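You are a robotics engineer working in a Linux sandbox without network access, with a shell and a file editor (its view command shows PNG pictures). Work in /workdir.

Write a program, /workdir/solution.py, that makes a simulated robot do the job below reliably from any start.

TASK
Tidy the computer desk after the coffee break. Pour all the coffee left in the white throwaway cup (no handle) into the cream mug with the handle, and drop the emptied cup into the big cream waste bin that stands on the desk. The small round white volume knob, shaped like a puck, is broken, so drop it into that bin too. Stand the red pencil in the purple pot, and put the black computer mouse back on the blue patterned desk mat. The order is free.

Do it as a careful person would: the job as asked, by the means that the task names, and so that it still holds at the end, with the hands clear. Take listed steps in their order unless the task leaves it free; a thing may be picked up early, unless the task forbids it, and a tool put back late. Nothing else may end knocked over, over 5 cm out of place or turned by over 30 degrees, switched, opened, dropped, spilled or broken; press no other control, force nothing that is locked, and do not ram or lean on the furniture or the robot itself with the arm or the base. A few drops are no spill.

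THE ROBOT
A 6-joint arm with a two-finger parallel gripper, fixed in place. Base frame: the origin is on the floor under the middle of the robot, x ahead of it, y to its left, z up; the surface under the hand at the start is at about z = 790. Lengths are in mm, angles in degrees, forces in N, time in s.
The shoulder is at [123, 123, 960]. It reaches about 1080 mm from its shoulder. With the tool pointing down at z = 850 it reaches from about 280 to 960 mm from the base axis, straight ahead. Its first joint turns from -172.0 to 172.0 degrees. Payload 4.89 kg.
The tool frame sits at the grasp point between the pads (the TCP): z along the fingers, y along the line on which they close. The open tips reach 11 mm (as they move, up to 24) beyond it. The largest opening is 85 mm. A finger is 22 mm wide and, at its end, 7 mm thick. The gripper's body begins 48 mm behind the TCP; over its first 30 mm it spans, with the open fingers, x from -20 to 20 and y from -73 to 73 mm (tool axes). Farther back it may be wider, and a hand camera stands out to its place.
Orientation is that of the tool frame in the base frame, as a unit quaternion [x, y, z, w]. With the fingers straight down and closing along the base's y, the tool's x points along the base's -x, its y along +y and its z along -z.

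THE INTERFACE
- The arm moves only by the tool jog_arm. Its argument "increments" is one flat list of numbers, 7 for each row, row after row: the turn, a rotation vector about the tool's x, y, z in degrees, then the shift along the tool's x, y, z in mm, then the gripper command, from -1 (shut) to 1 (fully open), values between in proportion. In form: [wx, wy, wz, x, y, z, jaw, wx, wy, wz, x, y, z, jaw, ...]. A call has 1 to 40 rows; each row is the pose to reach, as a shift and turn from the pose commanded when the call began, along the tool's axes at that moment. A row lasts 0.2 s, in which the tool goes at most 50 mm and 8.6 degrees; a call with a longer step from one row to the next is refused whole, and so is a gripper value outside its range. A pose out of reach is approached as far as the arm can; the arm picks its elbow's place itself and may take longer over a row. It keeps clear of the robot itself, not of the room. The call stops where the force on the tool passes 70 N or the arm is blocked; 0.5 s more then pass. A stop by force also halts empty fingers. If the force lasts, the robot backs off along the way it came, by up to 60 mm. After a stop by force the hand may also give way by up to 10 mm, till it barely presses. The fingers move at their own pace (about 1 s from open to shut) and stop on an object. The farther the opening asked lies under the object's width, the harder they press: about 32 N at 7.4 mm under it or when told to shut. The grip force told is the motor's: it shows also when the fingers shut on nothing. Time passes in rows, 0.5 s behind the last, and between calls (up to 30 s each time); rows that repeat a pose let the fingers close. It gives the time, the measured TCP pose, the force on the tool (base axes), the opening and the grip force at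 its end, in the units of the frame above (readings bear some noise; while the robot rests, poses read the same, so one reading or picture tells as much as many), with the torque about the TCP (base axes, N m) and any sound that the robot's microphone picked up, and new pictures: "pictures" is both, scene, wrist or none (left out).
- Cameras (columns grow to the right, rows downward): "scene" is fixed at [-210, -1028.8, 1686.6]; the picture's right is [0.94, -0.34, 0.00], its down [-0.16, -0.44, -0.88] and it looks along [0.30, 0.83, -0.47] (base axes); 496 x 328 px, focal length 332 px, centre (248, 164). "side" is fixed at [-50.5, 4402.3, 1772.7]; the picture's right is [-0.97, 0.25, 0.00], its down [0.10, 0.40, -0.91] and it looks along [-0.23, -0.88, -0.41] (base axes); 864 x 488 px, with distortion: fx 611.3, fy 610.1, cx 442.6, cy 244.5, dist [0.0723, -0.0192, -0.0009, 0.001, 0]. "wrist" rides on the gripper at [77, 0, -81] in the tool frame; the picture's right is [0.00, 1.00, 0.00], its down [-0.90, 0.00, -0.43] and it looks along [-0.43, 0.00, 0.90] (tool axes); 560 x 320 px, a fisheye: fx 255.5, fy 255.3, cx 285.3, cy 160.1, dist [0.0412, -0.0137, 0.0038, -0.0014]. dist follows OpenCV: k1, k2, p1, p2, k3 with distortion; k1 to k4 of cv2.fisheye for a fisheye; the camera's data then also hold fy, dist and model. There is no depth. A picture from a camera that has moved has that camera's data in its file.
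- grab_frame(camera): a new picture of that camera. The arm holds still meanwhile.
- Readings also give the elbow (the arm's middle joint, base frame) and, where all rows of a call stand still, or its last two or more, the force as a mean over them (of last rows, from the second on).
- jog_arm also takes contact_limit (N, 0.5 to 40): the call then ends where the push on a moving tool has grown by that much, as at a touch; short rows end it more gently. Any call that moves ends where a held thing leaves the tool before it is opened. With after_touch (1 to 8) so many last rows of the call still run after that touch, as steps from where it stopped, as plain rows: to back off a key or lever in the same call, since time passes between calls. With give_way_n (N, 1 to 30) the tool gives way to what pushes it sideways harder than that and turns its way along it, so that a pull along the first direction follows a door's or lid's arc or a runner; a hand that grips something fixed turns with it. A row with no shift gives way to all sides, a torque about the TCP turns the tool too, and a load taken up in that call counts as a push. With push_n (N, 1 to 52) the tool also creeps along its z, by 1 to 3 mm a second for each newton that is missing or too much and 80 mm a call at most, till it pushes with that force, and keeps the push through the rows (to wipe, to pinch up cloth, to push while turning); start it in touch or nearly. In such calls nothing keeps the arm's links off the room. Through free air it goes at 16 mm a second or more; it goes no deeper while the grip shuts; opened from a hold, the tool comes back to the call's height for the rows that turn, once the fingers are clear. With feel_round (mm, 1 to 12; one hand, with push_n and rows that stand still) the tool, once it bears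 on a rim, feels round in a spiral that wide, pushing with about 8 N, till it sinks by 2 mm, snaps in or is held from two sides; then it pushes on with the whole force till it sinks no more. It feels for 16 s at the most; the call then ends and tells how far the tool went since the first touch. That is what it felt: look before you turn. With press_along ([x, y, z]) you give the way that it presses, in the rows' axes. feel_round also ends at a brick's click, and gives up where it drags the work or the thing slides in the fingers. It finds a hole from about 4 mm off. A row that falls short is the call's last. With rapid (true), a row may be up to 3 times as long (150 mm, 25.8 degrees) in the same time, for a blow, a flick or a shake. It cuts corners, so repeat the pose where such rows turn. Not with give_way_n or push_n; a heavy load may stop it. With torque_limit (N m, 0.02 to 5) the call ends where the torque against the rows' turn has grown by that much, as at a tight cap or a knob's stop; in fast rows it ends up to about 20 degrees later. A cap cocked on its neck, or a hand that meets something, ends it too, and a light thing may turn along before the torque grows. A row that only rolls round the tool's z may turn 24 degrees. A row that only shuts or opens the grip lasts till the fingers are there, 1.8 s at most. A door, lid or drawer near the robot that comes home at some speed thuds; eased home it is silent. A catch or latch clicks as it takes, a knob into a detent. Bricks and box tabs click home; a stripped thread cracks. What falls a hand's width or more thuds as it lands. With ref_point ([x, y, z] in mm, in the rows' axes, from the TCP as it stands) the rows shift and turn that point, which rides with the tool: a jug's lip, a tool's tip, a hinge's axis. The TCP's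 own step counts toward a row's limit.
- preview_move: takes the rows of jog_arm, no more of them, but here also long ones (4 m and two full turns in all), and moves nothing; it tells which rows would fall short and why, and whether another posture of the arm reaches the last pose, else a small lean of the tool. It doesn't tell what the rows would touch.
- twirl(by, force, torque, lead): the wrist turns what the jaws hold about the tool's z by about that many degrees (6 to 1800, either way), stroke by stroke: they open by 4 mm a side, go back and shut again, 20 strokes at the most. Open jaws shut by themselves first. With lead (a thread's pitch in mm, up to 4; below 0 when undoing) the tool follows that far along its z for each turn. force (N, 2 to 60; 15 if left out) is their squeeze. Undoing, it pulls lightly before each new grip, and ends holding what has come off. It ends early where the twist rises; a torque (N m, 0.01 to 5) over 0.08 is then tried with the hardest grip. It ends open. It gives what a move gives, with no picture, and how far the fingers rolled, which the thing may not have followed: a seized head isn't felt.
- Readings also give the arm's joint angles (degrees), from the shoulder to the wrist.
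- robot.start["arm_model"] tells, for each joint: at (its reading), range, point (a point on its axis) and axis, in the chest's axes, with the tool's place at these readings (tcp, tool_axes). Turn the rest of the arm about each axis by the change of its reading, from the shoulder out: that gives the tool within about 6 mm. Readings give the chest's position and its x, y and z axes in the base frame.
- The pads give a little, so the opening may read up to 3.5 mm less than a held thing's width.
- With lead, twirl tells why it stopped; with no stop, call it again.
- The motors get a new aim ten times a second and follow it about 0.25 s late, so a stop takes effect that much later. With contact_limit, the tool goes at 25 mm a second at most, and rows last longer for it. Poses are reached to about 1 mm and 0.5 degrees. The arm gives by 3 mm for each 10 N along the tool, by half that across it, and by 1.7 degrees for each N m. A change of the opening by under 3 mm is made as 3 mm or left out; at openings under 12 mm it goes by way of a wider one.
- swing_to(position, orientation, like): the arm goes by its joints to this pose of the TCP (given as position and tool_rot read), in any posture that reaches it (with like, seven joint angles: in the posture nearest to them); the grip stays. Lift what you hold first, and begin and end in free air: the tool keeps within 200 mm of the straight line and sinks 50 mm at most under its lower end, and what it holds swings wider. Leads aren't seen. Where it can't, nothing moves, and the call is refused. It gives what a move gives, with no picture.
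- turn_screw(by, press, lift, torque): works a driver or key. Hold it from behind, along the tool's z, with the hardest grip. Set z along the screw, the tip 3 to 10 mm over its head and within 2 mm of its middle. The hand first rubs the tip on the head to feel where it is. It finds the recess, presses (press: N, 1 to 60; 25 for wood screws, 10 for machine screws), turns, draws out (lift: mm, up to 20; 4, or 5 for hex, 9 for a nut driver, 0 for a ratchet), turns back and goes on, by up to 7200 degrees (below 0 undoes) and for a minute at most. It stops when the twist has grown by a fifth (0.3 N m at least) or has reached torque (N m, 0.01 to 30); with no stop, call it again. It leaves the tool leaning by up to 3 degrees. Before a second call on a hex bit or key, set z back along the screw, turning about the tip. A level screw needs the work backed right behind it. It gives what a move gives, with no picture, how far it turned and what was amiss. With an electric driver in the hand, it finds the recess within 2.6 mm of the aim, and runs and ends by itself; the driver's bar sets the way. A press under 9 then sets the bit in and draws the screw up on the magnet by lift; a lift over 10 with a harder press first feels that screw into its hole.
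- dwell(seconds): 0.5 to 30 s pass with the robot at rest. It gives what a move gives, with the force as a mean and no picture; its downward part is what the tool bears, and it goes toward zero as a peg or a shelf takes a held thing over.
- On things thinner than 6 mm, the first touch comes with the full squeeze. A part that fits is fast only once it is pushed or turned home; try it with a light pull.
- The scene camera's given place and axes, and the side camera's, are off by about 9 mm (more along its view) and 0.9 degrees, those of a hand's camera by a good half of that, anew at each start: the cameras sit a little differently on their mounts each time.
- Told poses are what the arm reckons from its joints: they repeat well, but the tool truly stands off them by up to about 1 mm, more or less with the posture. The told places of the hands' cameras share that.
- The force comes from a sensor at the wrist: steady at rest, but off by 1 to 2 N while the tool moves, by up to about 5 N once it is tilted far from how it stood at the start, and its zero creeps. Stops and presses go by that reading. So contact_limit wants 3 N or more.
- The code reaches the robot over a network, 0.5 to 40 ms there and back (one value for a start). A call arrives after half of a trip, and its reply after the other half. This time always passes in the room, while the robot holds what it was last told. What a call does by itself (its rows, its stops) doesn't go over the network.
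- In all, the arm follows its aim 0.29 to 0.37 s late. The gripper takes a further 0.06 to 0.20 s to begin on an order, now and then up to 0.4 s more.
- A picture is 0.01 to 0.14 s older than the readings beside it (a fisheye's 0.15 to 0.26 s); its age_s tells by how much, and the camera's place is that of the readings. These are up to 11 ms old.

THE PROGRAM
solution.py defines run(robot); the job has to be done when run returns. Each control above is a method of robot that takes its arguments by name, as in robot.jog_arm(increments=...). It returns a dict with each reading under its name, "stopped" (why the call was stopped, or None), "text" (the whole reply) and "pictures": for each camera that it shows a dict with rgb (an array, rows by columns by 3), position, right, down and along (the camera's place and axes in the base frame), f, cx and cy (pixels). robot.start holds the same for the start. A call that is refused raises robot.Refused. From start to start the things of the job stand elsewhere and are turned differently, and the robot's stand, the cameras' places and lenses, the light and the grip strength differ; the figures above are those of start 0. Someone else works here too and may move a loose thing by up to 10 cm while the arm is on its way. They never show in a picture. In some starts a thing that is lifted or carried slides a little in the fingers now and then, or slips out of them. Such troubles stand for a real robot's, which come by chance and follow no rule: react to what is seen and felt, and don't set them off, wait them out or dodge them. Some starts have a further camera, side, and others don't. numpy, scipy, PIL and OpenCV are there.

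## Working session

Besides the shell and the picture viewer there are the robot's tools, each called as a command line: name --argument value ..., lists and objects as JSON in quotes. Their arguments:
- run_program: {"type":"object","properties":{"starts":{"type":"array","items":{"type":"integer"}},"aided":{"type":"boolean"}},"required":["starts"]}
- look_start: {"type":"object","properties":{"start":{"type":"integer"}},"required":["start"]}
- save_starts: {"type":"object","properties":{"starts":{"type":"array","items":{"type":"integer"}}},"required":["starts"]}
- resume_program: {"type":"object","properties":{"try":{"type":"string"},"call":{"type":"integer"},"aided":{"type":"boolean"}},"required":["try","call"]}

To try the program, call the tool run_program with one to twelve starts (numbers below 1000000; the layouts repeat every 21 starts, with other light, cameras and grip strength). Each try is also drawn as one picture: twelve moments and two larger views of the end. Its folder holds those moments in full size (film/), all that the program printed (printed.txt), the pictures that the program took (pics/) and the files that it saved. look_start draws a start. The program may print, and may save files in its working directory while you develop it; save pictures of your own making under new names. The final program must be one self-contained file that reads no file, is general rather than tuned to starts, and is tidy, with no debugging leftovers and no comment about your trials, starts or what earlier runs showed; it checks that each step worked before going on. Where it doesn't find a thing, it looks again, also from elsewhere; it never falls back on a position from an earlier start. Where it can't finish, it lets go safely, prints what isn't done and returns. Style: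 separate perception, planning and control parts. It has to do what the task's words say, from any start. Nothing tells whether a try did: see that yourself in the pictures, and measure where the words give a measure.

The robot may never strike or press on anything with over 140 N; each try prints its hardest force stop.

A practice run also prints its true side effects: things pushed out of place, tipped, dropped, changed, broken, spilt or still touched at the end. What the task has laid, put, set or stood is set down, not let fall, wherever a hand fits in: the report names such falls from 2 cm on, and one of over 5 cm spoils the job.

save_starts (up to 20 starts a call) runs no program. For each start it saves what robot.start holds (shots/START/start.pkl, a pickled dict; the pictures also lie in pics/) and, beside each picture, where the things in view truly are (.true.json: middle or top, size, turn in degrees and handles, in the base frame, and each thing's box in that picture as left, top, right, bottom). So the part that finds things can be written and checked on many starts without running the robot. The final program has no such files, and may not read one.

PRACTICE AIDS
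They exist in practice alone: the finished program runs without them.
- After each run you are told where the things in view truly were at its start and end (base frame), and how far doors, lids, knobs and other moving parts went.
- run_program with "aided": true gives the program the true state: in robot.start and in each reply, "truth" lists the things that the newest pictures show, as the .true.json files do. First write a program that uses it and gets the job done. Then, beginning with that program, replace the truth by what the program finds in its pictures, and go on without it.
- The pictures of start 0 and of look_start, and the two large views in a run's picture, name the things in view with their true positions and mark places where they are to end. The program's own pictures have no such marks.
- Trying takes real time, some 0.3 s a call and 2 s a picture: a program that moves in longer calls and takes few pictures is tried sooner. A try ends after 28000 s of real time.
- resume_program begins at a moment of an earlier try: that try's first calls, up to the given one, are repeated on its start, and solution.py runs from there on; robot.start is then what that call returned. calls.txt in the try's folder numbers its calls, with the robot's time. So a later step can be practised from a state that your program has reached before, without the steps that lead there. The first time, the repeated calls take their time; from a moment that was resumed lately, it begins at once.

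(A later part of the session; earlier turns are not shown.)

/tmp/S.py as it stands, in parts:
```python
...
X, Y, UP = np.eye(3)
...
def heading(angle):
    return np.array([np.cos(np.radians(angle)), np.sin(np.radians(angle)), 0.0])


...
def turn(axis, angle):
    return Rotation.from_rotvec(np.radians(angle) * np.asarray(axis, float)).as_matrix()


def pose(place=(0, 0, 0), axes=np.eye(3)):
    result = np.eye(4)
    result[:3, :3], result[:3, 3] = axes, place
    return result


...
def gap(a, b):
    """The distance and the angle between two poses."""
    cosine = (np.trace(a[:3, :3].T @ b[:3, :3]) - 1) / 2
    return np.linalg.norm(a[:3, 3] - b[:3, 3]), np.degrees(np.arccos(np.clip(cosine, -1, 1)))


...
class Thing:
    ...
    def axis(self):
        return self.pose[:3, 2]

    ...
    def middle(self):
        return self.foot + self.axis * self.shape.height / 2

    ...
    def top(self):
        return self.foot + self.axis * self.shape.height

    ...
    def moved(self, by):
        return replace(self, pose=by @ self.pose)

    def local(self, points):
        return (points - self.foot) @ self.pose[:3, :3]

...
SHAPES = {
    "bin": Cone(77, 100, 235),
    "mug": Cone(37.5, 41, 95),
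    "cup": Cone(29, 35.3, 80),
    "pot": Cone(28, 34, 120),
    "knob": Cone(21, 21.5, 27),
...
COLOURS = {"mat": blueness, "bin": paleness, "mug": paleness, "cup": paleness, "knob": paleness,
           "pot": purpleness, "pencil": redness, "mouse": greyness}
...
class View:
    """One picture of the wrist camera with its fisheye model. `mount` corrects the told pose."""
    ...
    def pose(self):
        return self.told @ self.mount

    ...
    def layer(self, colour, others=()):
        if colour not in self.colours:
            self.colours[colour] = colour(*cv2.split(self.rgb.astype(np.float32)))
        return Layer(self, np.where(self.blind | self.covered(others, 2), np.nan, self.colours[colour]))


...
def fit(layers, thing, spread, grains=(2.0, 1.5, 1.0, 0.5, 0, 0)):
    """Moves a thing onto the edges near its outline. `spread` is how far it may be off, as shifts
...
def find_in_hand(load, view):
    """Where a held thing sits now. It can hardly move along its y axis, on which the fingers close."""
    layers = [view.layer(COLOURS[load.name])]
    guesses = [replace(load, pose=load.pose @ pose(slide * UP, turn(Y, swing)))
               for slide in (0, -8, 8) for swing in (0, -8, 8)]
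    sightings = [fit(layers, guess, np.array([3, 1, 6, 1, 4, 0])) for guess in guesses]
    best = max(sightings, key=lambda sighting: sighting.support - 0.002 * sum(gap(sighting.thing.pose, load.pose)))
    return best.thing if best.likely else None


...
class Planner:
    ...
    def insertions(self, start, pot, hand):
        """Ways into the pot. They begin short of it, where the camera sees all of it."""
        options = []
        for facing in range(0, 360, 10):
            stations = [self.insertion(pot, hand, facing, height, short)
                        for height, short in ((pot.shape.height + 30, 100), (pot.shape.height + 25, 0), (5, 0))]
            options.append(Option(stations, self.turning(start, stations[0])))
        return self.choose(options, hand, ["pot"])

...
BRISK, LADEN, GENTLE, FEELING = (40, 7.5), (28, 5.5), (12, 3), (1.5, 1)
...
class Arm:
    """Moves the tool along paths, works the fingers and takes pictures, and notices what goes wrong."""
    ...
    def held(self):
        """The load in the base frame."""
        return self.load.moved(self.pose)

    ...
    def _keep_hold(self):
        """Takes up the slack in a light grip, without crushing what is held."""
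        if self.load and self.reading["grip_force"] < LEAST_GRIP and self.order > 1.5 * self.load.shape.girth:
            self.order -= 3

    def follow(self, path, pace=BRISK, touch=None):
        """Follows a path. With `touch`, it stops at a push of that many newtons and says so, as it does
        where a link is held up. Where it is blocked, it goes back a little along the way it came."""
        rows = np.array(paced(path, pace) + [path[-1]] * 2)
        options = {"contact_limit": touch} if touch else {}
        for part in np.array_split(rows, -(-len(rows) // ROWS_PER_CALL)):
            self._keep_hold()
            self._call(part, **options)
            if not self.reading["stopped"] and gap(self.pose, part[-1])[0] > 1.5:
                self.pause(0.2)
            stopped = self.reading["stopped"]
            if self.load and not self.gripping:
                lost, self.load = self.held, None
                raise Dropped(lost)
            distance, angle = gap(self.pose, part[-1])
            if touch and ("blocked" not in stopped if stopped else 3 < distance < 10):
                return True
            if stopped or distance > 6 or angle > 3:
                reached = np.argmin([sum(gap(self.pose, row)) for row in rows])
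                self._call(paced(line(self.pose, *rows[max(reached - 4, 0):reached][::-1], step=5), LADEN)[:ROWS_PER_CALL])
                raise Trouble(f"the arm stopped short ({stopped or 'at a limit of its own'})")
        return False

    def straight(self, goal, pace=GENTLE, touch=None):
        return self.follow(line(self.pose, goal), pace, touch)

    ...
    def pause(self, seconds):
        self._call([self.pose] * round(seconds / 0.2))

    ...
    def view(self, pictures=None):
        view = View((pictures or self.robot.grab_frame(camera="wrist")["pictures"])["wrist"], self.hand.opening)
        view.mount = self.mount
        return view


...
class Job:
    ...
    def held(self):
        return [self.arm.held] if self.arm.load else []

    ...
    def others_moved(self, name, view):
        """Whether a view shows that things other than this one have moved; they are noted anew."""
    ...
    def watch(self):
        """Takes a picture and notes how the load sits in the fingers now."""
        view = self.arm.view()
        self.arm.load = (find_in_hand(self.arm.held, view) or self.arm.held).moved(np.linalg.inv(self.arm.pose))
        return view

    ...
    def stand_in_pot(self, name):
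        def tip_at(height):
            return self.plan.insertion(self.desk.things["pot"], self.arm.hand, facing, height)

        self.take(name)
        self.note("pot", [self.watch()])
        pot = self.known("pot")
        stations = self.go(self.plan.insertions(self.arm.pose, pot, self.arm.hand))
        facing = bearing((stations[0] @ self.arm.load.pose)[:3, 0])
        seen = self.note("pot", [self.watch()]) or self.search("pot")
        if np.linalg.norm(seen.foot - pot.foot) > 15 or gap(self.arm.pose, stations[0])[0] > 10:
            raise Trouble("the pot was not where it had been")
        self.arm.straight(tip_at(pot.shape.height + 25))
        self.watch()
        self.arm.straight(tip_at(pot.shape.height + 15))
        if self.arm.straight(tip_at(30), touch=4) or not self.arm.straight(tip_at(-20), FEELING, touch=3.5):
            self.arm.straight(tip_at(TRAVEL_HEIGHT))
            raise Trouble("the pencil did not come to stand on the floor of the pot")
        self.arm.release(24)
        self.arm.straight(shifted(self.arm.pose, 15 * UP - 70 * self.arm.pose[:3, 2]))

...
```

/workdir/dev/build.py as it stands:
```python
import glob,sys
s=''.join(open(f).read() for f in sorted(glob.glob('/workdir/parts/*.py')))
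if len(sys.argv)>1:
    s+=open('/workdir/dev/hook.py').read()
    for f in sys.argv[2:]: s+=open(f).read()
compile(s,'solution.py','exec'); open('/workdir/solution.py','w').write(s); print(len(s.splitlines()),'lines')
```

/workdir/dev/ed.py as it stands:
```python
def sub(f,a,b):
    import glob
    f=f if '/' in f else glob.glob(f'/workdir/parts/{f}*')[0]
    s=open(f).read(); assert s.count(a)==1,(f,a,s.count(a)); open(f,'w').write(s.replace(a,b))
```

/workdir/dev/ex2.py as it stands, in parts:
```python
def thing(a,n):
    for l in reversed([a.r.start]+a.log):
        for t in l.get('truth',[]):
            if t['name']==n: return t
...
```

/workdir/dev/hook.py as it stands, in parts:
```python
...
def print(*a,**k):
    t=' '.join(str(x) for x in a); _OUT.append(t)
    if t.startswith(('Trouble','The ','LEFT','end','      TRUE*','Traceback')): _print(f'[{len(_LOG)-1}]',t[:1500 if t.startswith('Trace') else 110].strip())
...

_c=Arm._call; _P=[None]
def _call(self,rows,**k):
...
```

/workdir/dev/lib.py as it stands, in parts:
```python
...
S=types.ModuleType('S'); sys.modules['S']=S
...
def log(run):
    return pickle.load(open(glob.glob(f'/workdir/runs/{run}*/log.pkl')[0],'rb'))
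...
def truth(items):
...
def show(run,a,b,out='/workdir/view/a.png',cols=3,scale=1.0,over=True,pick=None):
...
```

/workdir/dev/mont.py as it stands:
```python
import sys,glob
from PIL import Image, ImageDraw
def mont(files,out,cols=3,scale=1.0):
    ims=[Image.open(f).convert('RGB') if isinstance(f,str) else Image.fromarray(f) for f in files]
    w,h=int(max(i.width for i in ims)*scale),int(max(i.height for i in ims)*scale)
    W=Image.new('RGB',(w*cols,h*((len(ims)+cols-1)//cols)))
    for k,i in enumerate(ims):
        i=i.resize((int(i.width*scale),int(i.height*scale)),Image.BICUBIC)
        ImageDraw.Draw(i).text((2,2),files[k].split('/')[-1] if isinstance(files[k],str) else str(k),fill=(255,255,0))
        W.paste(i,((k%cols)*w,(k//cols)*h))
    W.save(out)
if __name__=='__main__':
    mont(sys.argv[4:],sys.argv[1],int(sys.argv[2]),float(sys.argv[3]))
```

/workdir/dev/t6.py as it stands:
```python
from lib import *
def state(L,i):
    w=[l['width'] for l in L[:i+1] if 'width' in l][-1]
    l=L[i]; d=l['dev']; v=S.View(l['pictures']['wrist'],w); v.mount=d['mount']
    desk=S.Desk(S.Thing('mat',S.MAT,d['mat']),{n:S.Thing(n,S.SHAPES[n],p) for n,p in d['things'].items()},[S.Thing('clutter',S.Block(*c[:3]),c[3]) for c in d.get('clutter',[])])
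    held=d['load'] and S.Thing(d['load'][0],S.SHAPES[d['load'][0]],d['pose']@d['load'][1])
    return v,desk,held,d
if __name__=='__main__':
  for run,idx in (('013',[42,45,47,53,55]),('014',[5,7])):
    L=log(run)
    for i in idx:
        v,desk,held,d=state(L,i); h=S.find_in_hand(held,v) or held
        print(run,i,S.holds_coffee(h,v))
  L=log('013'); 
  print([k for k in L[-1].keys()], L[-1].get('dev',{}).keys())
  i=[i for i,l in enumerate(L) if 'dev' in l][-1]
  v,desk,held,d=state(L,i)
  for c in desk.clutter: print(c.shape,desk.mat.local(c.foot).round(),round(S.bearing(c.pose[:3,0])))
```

```bash
cd /workdir/dev; cat > t17.py <<'E'
from lib import *
L=log(sys.argv[1]); a,b=int(sys.argv[2]),int(sys.argv[3]); name=sys.argv[4] if len(sys.argv)>4 else None
for i in range(a,b+1):
    l=L[i]
    if 'dev' not in l: print(i,l['time_s'],np.round(l['position'],1),l['width'],l['grip_force'],l['wrist_force'],l['torque'],(l['stopped'] or '')[:50],l.get('heard') or '')
    else:
        d=l['dev']; T=truth(l.get('truth',[])); s=''
        if name in T:
            s=f"true {T[name]['c'].round(1)} yaw {T[name]['yaw']} tilt {T[name]['tilt']}"
            if d['load']: h=S.Thing(d['load'][0],S.SHAPES[d['load'][0]],d['pose']@d['load'][1]); s+=f" believed {h.middle.round(1)} {h.axis.round(2)}"
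        print(i,'PIC',d['caller'][-2:],s)
E
python3 t17.py 018_start7 74 100 pencil; python3 -c "
from lib import *
show('018_start7',78,96,cols=2)"
```

```text
74 PIC ['<genexpr>', 'close_in'] true [450. 430. 797.] yaw -90.0 tilt 0
75 178.8 [449.  495.6 816.6] 31.3 0.0 [1.8, -0.1, 2.3] [0.19, 0.16, -0.13] stopped in row 7: the force on the tool changed by 
76 180.5 [449.  495.6 816.6] 31.3 0.1 [1.5, -0.1, 1.9] [0.17, 0.14, -0.12]  
77 181.9 [449.7 495.  817.1] 7.6 41.9 [0.7, -0.6, 0.4] [0.02, 0.08, -0.06]  
78 182.9 [449.7 495.  817.1] 7.6 41.4 [0.9, -0.7, 0.6] [0.06, 0.08, -0.06]  
79 185.2 [448.4 495.8 861.4] 7.6 41.9 [1.3, -0.4, 1.1] [0.18, 0.09, -0.1]  
80 187.6 [ 449.7  494.6 1001.9] 7.6 41.9 [1.2, -0.6, 1.5] [0.25, 0.1, -0.09]  
81 PIC ['stand_in_pot', 'watch'] true [450. 429. 982.] yaw -89.0 tilt 2 believed [450.2 425.3 981.9] [ 0.01 -1.    0.01]
82 194.3 [ 531.4  234.5 1097.3] 7.2 42.0 [-1.6, -2.1, -0.9] [0.3, -0.2, -0.09]  
83 195.2 [ 531.4  234.5 1097.4] 7.2 42.0 [-1.6, -2.0, -1.0] [0.29, -0.2, -0.1]  
84 PIC ['stand_in_pot', 'watch'] true [ 538.  254. 1033.] yaw 92.0 tilt 91 believed [ 538.   254.6 1028.6] [ 0.    0.01 -1.  ]
85 198.5 [ 562.7  328.2 1096.1] 7.2 41.8 [-0.8, -1.4, -0.7] [0.18, -0.13, -0.06]  
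86 PIC ['stand_in_pot', 'watch'] true [ 569.  345. 1030.] yaw -104.0 tilt 88 believed [ 569.6  348.2 1024.8] [-0. -0. -1.]
87 200.3 [ 561.4  327.8 1103.3] 7.2 41.3 [-0.8, -1.4, -0.3] [0.15, -0.11, -0.05]  
88 205.7 [561.7 328.  998.3] 7.2 41.4 [-0.6, -2.0, 0.0] [0.22, -0.07, -0.01]  
89 213.9 [561.4 327.6 948.4] 7.2 41.8 [-1.1, -2.0, 1.3] [0.3, -0.13, -0.05]  
90 219.0 [ 562.1  327.5 1157.5] 7.2 41.6 [-1.0, -2.2, -0.6] [0.29, -0.14, -0.06]  
91 PIC ['stand_in_pot', 'watch'] true [ 569.  345. 1092.] yaw -69.0 tilt 89 believed [ 570.   347.8 1069.4] [ 0. -0. -1.]
92 221.9 [ 526.1  233.1 1119.9] 7.2 41.5 [-1.1, -1.7, -0.6] [0.23, -0.14, -0.05]  
93 PIC ['stand_in_pot', 'watch'] true [ 531.  247. 1053.] yaw -111.0 tilt 85 believed [ 533.8  254.9 1029.8] [-0.  0. -1.]
94 225.3 [ 562.5  327.9 1115.8] 7.2 41.8 [-0.3, -1.2, -0.2] [0.12, -0.05, -0.03]  
95 PIC ['stand_in_pot', 'watch'] true [ 568.  341. 1049.] yaw -109.0 tilt 85 believed [ 569.6  349.4 1025.3] [ 0.  0. -1.]
96 227.1 [ 562.1  327.9 1106.3] 7.2 41.4 [-0.4, -0.8, -0.3] [0.1, -0.05, -0.03]  
97 232.4 [ 562.3  328.  1001.5] 7.2 41.6 [-0.3, -1.5, -0.4] [0.18, -0.05, 0.0]  
98 240.7 [562.  328.2 951.2] 7.2 41.9 [-0.9, -1.4, 0.3] [0.12, -0.09, -0.04]  
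99 245.7 [ 561.2  328.5 1161.3] 7.2 41.6 [-1.0, -1.3, -0.7] [0.18, -0.14, -0.07]  
100 PIC ['stand_in_pot', 'watch'] true [ 567.  342. 1094.] yaw -104.0 tilt 85 believed [ 569.6  349.8 1069.8] [ 0. -0. -1.]
```

View /workdir/view/a.png

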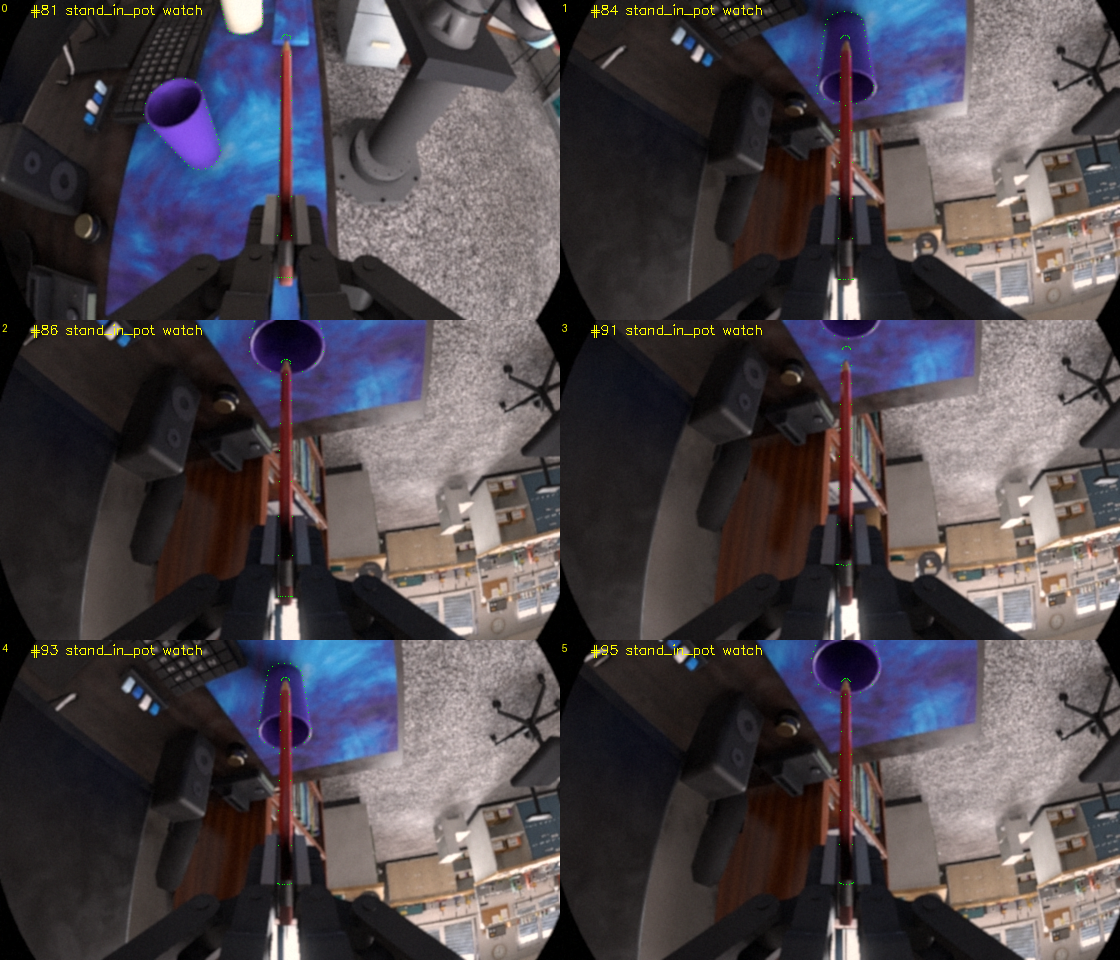

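```bash
cd /workdir/dev; cat > t18.py <<'E'
from lib import *
from t6 import state
data=[]
for f in sorted(glob.glob('/workdir/runs/01[6-9]*/log.pkl')+glob.glob('/workdir/runs/0[2-9]*/log.pkl')):
    L=pickle.load(open(f,'rb')); seq=[]
    for i,l in enumerate(L):
        if 'dev' in l and not l['dev']['load'] and seq: data.append((f.split('/')[-2],seq)); seq=[]
        if 'dev' in l and l['dev']['load'] and l['dev']['load'][0]=='pencil':
            w=[m['width'] for m in L[:i+1] if 'width' in m][-1]
            T=truth(l.get('truth',[]))
            seq.append((i,l['pictures']['wrist'],w,l['dev'],T.get('pencil')))
    if seq: data.append((f.split('/')[-2],seq))
pickle.dump(data,open('/tmp/pencil.pkl','wb'))
E
python3 t18.py; cat > t19.py <<'E'
from lib import *
data=pickle.load(open('/tmp/pencil.pkl','rb'))
def true_axis(t,ref):
    best=None
    for s in (1,-1):
      for sg in (1,-1):
        a=s*(S.heading(t['yaw'])*np.cos(np.radians(t['tilt']))+sg*S.UP*np.sin(np.radians(t['tilt'])))
        if best is None or a@ref>best@ref: best=a
    return best
def run(finder,verbose=True):
  E=[]
  for name,seq in data:
    load=S.Thing('pencil',S.SHAPES['pencil'],seq[0][3]['load'][1]); first=load; s=[]
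    for i,pic,w,d,t in seq[:3]:
        v=S.View(pic,w); v.mount=d['mount']; held=load.moved(d['pose'])
        h=finder(held,v) or held; load=h.moved(np.linalg.inv(d['pose']))
        if t is None: continue
        h0=first.moved(d['pose'])
        a=true_axis(t,h0.axis); tip=t['c']+87*a
        e=h.local(tip)-[0,0,174]; e0=h0.local(tip)-[0,0,174]; E.append(e)
        s.append(f"[{e0[0]:4.0f}{e0[2]:4.0f} >{e[0]:4.0f}{e[1]:3.0f}{e[2]:4.0f}]")
    if verbose: print(f"{name:12}",' '.join(s))
  E=np.array(E); print('rms',np.sqrt((E**2).mean(0)).round(1),'max',abs(E).max(0).round())
if __name__=='__main__': run(S.find_in_hand)
E
python3 t19.py
```

```text
016_start10  [  -0  -4 >   2 -1  -4] [  -0  -4 >   8  0  -5] [  -0  -4 >  -0 -0  -6]
016_start11  [   0  -5 >   1  0  -5] [  -2  -5 >   6  3  -7] [  -1  -5 >  -3  3  -7]
016_start12  [  -2  -5 >  -1 -1  -4] [  -1  -4 >  -2 -1  -4] [   0  -3 >   1 -0  -4]
016_start13  [   0  -4 >   1 -1  -4]
016_start13  [ -86 -79 > -86 -0 -79] [   0  -5 >   9  0  -6] [  -5  -5 >  -5  0  -6]
016_start14  [  -9  -4 >  -8 -1  -4] [  -2  -4 >  -2  0  -5] [  -2  -4 >  -2  1  -5]
016_start2   [  23  -9 >  24  0  -9] [  -0  -4 >   1  1  -6] [  -0  -5 >   1  1  -6]
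016_start8   [  -3  -5 >  -2 -0  -5] [   1  -5 >   1  0  -5] [   0  -4 >   1 -0  -4]
016_start9   [  -1  -6 >  -1 -1  -6] [   1  -6 >   1 -1  -6] [  -1  -5 >   0 -0  -6]
017_start0   [  -1  -5 >  -1 -1  -5] [  -1  -5 >   7 -0  -7] [   1  -5 >   9  0  -7]
017_start15  [  27  -8 >  28  0  -8] [  -3  -4 >  -9 -0  -5] [   1  -4 >  -3  1  -5]
017_start16  [  -2  -5 >  -1 -1  -4] [  -0  -5 >  -1 -0  -6] [   0  -4 >   2 -1  -5]
017_start17  [   3  -3 >   2 -0  -3] [  -0  -3 >   0 -1  -4] [  -1  -4 >  -0 -1  -5]
017_start18  [   1  -4 >   1  0  -5] [   1  -4 >  -2  2  -6] [   0  -4 >  -1 -0  -5]
017_start19  [  -3  -4 >  -3  0  -4] [  -1  -4 >  -0 -0  -5] [  -1  -4 >  -1  1  -6]
017_start2   [  -1  -5 >   0 -1  -4] [  -0  -4 >  -0  1  -6] [  -0  -4 >  11  1  -6]
017_start6   [   3  -3 >   4  1  -3] [  -0  -4 >  -0  1  -5] [   0  -3 >   1  1  -5]
018_start0   [  -2  -5 >  -2 -0  -5]
018_start0   [  69 -37 >  68  1 -37] [   1  -4 > -11  1  -7] [   3  -5 >   0  1  -6]
018_start1   [  -3  -4 >  -4 -1  -4] [  -1  -3 >  -1 -1  -5] [  -0  -4 >  -0  1  -6]
018_start21  [  -6  -4 >  -6 -0  -4] [   1  -4 >   0  0  -4] [   0  -4 >   1 -0  -5]
018_start22  [   1  -5 >   1  0  -4] [   0  -5 >  10  2  -6] [  -0  -6 >  10  2  -6]
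018_start23  [ -11  -5 > -10 -0  -5] [  -1  -5 >  -0 -1  -6] [  -1  -5 >  -1  1  -6]
018_start3   [  -2  -5 >  -1  0  -5] [   1  -5 >   0  1  -6] [   0  -5 >  12  1  -6]
018_start5   [   0  -6 >   1 -0  -6] [   0  -5 > -11  0  -6] [   1  -6 >   2  1  -6]
018_start7   [  -3  -4 >  -2  0  -4] [  -0  -5 >  -6  1  -6] [  -0  -4 >  -4  1 -22]
rms [14.2  0.9 11.7] max [86.  3. 79.]
```

```bash
cd /workdir/dev; sed -e "s/'pencil'/'cup'/g; s#/tmp/pencil.pkl#/tmp/cup.pkl#" t18.py > /tmp/t18c.py; PYTHONPATH=. python3 /tmp/t18c.py; cat > t20.py <<'E'
from t19 import *
from dataclasses import replace
cups=pickle.load(open('/tmp/cup.pkl','rb'))
def make(pen,spread,slides=(0,-8,8),swings=(0,-8,8)):
    def f(load,view):
        layers=[view.layer(S.COLOURS[load.name])]
        g=[replace(load,pose=load.pose@S.pose(a*S.UP,S.turn(S.Y,b))) for a in slides for b in swings]
        ss=[S.fit(layers,x,np.array(spread)) for x in g]
        best=max(ss,key=lambda s:s.support-pen*sum(S.gap(s.thing.pose,load.pose)))
        return best.thing if best.likely else None
    return f
def cup(finder,verbose=False):
    E=[]
    for name,seq in cups:
        load=S.Thing('cup',S.SHAPES['cup'],seq[0][3]['load'][1]); s=[]
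        for i,pic,w,d,t in seq:
            if d['caller'][-1]!='watch': continue
            v=S.View(pic,w); v.mount=d['mount']; held=load.moved(d['pose'])
            h=finder(held,v) or held; load=h.moved(np.linalg.inv(d['pose']))
            if t is None: continue
            e=np.r_[h.local(t['c'])-[0,0,40],t['tilt']-np.degrees(np.arccos(h.axis[2]))]; E.append(e); s.append(str(e.round().astype(int)))
        if verbose: print(name,*s)
    E=np.array(E); print(' cup rms',np.sqrt((E**2).mean(0)).round(1),'max',abs(E).max(0).round())
for k,(n,s) in enumerate(data): data[k]=(n,[(i,p,w,d,t if j else None) for j,(i,p,w,d,t) in enumerate(s)])
if __name__=='__main__':
  for args in ((.002,[3,1,6,1,4,0]),(.006,[3,1,6,1,4,0]),(.012,[3,1,6,1,4,0]),(.002,[3,1,6,1,4,0],(0,),(0,)),(.006,[2,1,6,1,2,0],(0,8,-8),(0,))):
    print(args); run(make(*args),False); cup(make(*args))
E
python3 t20.py
```

```text
Traceback (most recent call last):
  File "/tmp/t18c.py", line 1, in <module>
    from lib import *
  File "/workdir/dev/lib.py", line 2, in <module>
    import numpy as np, cv2
ModuleNotFoundError: No module named 'cv2'
Traceback (most recent call last):
  File "/workdir/dev/t20.py", line 3, in <module>
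    cups=pickle.load(open('/tmp/cup.pkl','rb'))
                     ~~~~^^^^^^^^^^^^^^^^^^^^^
FileNotFoundError: [Errno 2] No such file or directory: '/tmp/cup.pkl'
```

```bash
cd /workdir/dev; cp /tmp/t18c.py t18c.py; python3 t18c.py; time python3 t20.py
```

```text
(0.002, [3, 1, 6, 1, 4, 0])
rms [5.1 1.1 6.5] max [12.  3. 22.]
 cup rms [1.6 0.6 2.3 2.9] max [4. 2. 4. 6.]
(0.006, [3, 1, 6, 1, 4, 0])
rms [4.4 1.  5.6] max [12.  3.  7.]
 cup rms [1.5 0.6 2.2 2.5] max [4. 2. 4. 6.]
(0.012, [3, 1, 6, 1, 4, 0])
rms [2.8 1.  5.6] max [9. 3. 7.]
 cup rms [1.4 0.6 2.2 2.3] max [4. 2. 4. 6.]
(0.002, [3, 1, 6, 1, 4, 0], (0,), (0,))
rms [2.1 1.  5.9] max [ 9.  3. 10.]
 cup rms [1.6 0.6 2.1 2.8] max [4. 2. 4. 8.]
(0.006, [2, 1, 6, 1, 2, 0], (0, 8, -8), (0,))
rms [1.9 1.  5.6] max [8. 3. 7.]
 cup rms [1.4 0.6 2.  2.4] max [4. 2. 4. 7.]
real	0m52.070s
user	0m47.737s
sys	0m4.400s
```

```bash
cd /workdir/dev; cat > /tmp/e.py <<'E'
import sys; sys.path.insert(0,'/workdir/dev')
from ed import sub
sub('20','''    guesses = [replace(load, pose=load.pose @ pose(slide * UP, turn(Y, swing)))
               for slide in (0, -8, 8) for swing in (0, -8, 8)]
    sightings = [fit(layers, guess, np.array([3, 1, 6, 1, 4, 0])) for guess in guesses]
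    best = max(sightings, key=lambda sighting: sighting.support - 0.002 * sum(gap(sighting.thing.pose, load.pose)))
''','''    guesses = [load.moved(pose(slide * load.axis)) for slide in (0, -8, 8)]
    sightings = [fit(layers, guess, np.array([2, 1, 6, 1, 2, 0])) for guess in guesses]
    best = max(sightings, key=lambda sighting: sighting.support - 0.006 * sum(gap(sighting.thing.pose, load.pose)))
''')
sub('40','''            if not self.reading["stopped"] and gap(self.pose, part[-1])[0] > 1.5:
                self.pause(0.2)
''','')
sub('40','''            self._keep_hold()
''','''            length, _ = gap(self.pose, part[-1])
            self._keep_hold()
''')
sub('40','''            if stopped or distance > 6 or angle > 3:''','''            if stopped or distance > 4 + 0.012 * length or angle > 3:''')
sub('50','''        self.arm.straight(tip_at(pot.shape.height + 25))
        self.watch()
        self.arm.straight(tip_at(pot.shape.height + 15))
        if self.arm.straight(tip_at(30), touch=4) or not self.arm.straight(tip_at(-20), FEELING, touch=3.5):
''','''        self.arm.straight(tip_at(pot.shape.height + 30))
        self.watch()
        self.arm.straight(tip_at(pot.shape.height + 20))
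        touched = self.arm.straight(tip_at(25), touch=4) or self.arm.straight(tip_at(-45), FEELING, touch=3.5)
        if not touched or self.arm.held.top[2] > pot.middle[2]:
''')
sub('30','''((pot.shape.height + 30, 100), (pot.shape.height + 25, 0), (5, 0))''','''((pot.shape.height + 35, 100), (pot.shape.height + 30, 0), (0, 0))''')
s=open('/workdir/dev/hook.py').read()
s=s[:s.index('_c=Arm._call')]
open('/workdir/dev/hook.py','w').write(s)
E
python3 /tmp/e.py; python3 t17.py 018_start22 98 150 mouse | grep PIC; python3 -c "
from lib import *
show('018_start22',0,0,cols=2,pick=[101,105,107,109,112,119,130,149])"
```

```text
99 PIC ['<genexpr>', 'close_in'] true [ 750. -310.  808.] yaw -10.0 tilt 0
101 PIC ['<genexpr>', 'close_in'] true [ 663. -350.  808.] yaw -11.0 tilt 0
105 PIC ['<genexpr>', 'close_in'] true [ 663. -350.  808.] yaw -11.0 tilt 0
107 PIC ['<genexpr>', 'close_in'] true [ 663. -350.  808.] yaw -11.0 tilt 0
109 PIC ['<genexpr>', 'close_in'] true [ 663. -350.  808.] yaw -11.0 tilt 0
112 PIC ['search', 'look_at'] true [ 663. -350.  808.] yaw -11.0 tilt 0
115 PIC ['<genexpr>', 'close_in'] true [ 663. -350.  808.] yaw -11.0 tilt 0
117 PIC ['<genexpr>', 'close_in'] true [ 663. -350.  808.] yaw -11.0 tilt 0
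119 PIC ['<genexpr>', 'close_in'] true [ 663. -350.  808.] yaw -11.0 tilt 0
123 PIC ['search', 'look_at'] true [ 663. -350.  808.] yaw -11.0 tilt 0
126 PIC ['<genexpr>', 'close_in'] true [ 663. -350.  808.] yaw -11.0 tilt 0
128 PIC ['<genexpr>', 'close_in'] true [ 663. -350.  808.] yaw -11.0 tilt 0
130 PIC ['<genexpr>', 'close_in'] true [ 663. -350.  808.] yaw -11.0 tilt 0
133 PIC ['search', 'look_at'] true [ 663. -350.  808.] yaw -11.0 tilt 0
136 PIC ['<genexpr>', 'close_in'] true [ 663. -350.  808.] yaw -11.0 tilt 0
138 PIC ['<genexpr>', 'close_in'] true [ 663. -350.  808.] yaw -11.0 tilt 0
140 PIC ['<genexpr>', 'close_in'] true [ 663. -350.  808.] yaw -11.0 tilt 0
143 PIC ['search', 'look_at'] true [ 663. -350.  808.] yaw -11.0 tilt 0
146 PIC ['<genexpr>', 'close_in'] true [ 663. -350.  808.] yaw -11.0 tilt 0
148 PIC ['<genexpr>', 'close_in'] true [ 663. -350.  808.] yaw -11.0 tilt 0
150 PIC ['<genexpr>', 'close_in'] true [ 663. -350.  808.] yaw -11.0 tilt 0
```

View /workdir/view/a.png

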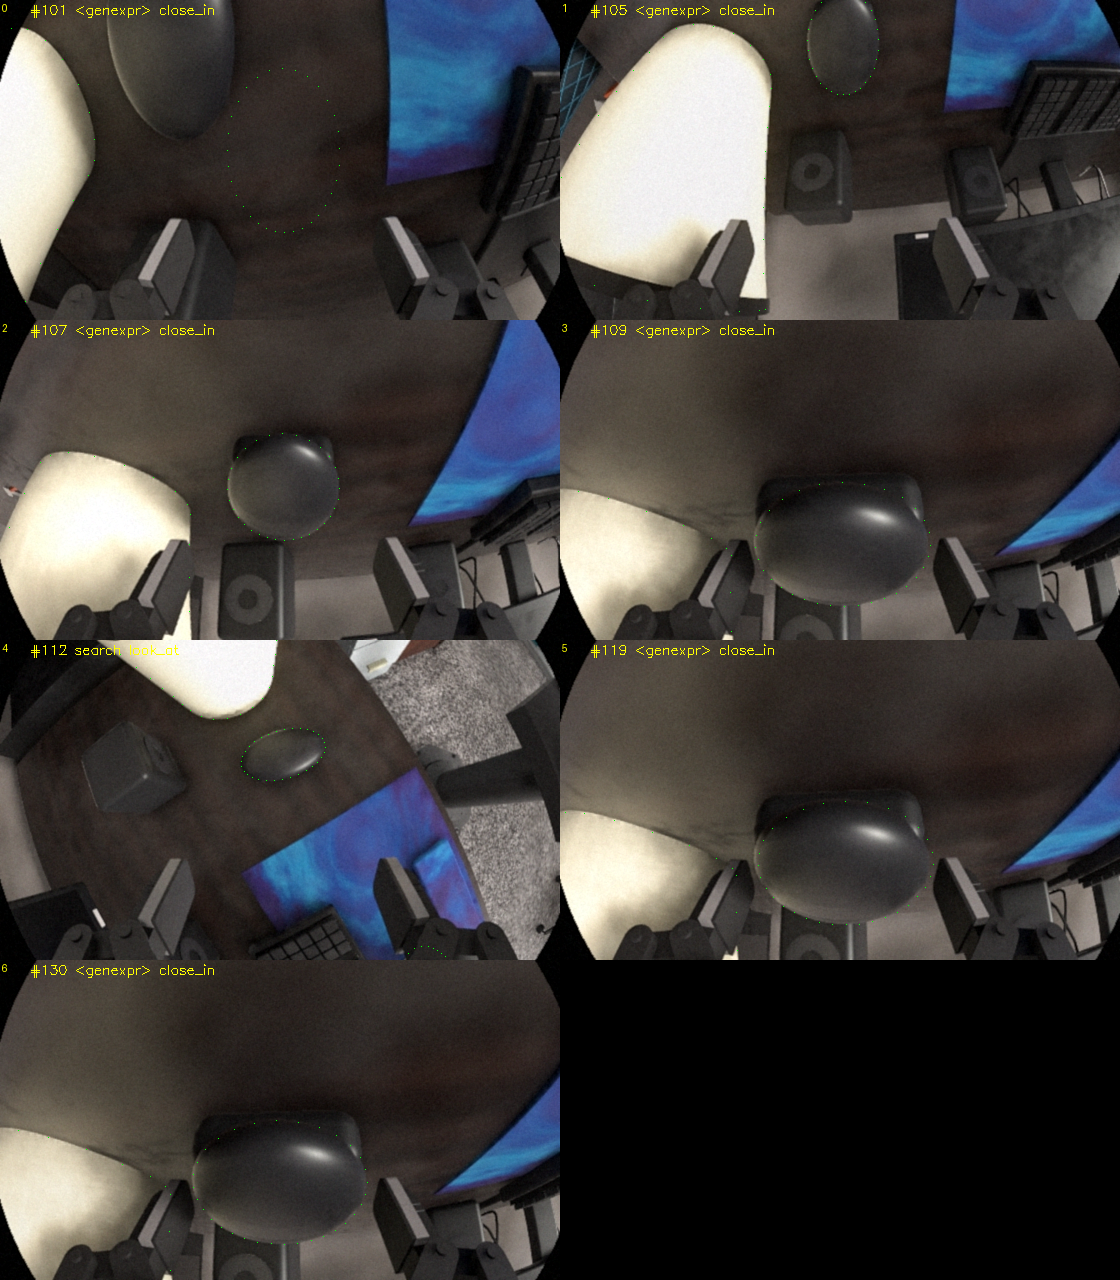

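```bash
cd /workdir/dev; cat > /tmp/e.py <<'E'
import sys; sys.path.insert(0,'/workdir/dev')
from ed import sub
sub('50','''            if bumped or astray or not seen or (reached < 2 and self.others_moved(name, view)):
''','''            if bumped or astray or (reached < 2 and (not seen or self.others_moved(name, view))):
''')
sub('50','''            stations, thing = [move @ station for station in stations], seen
''','''            stations, thing = [move @ station for station in stations], seen or thing
''')
E
python3 /tmp/e.py; cd ..; python3 dev/build.py dev
```

```text
1693 lines
```

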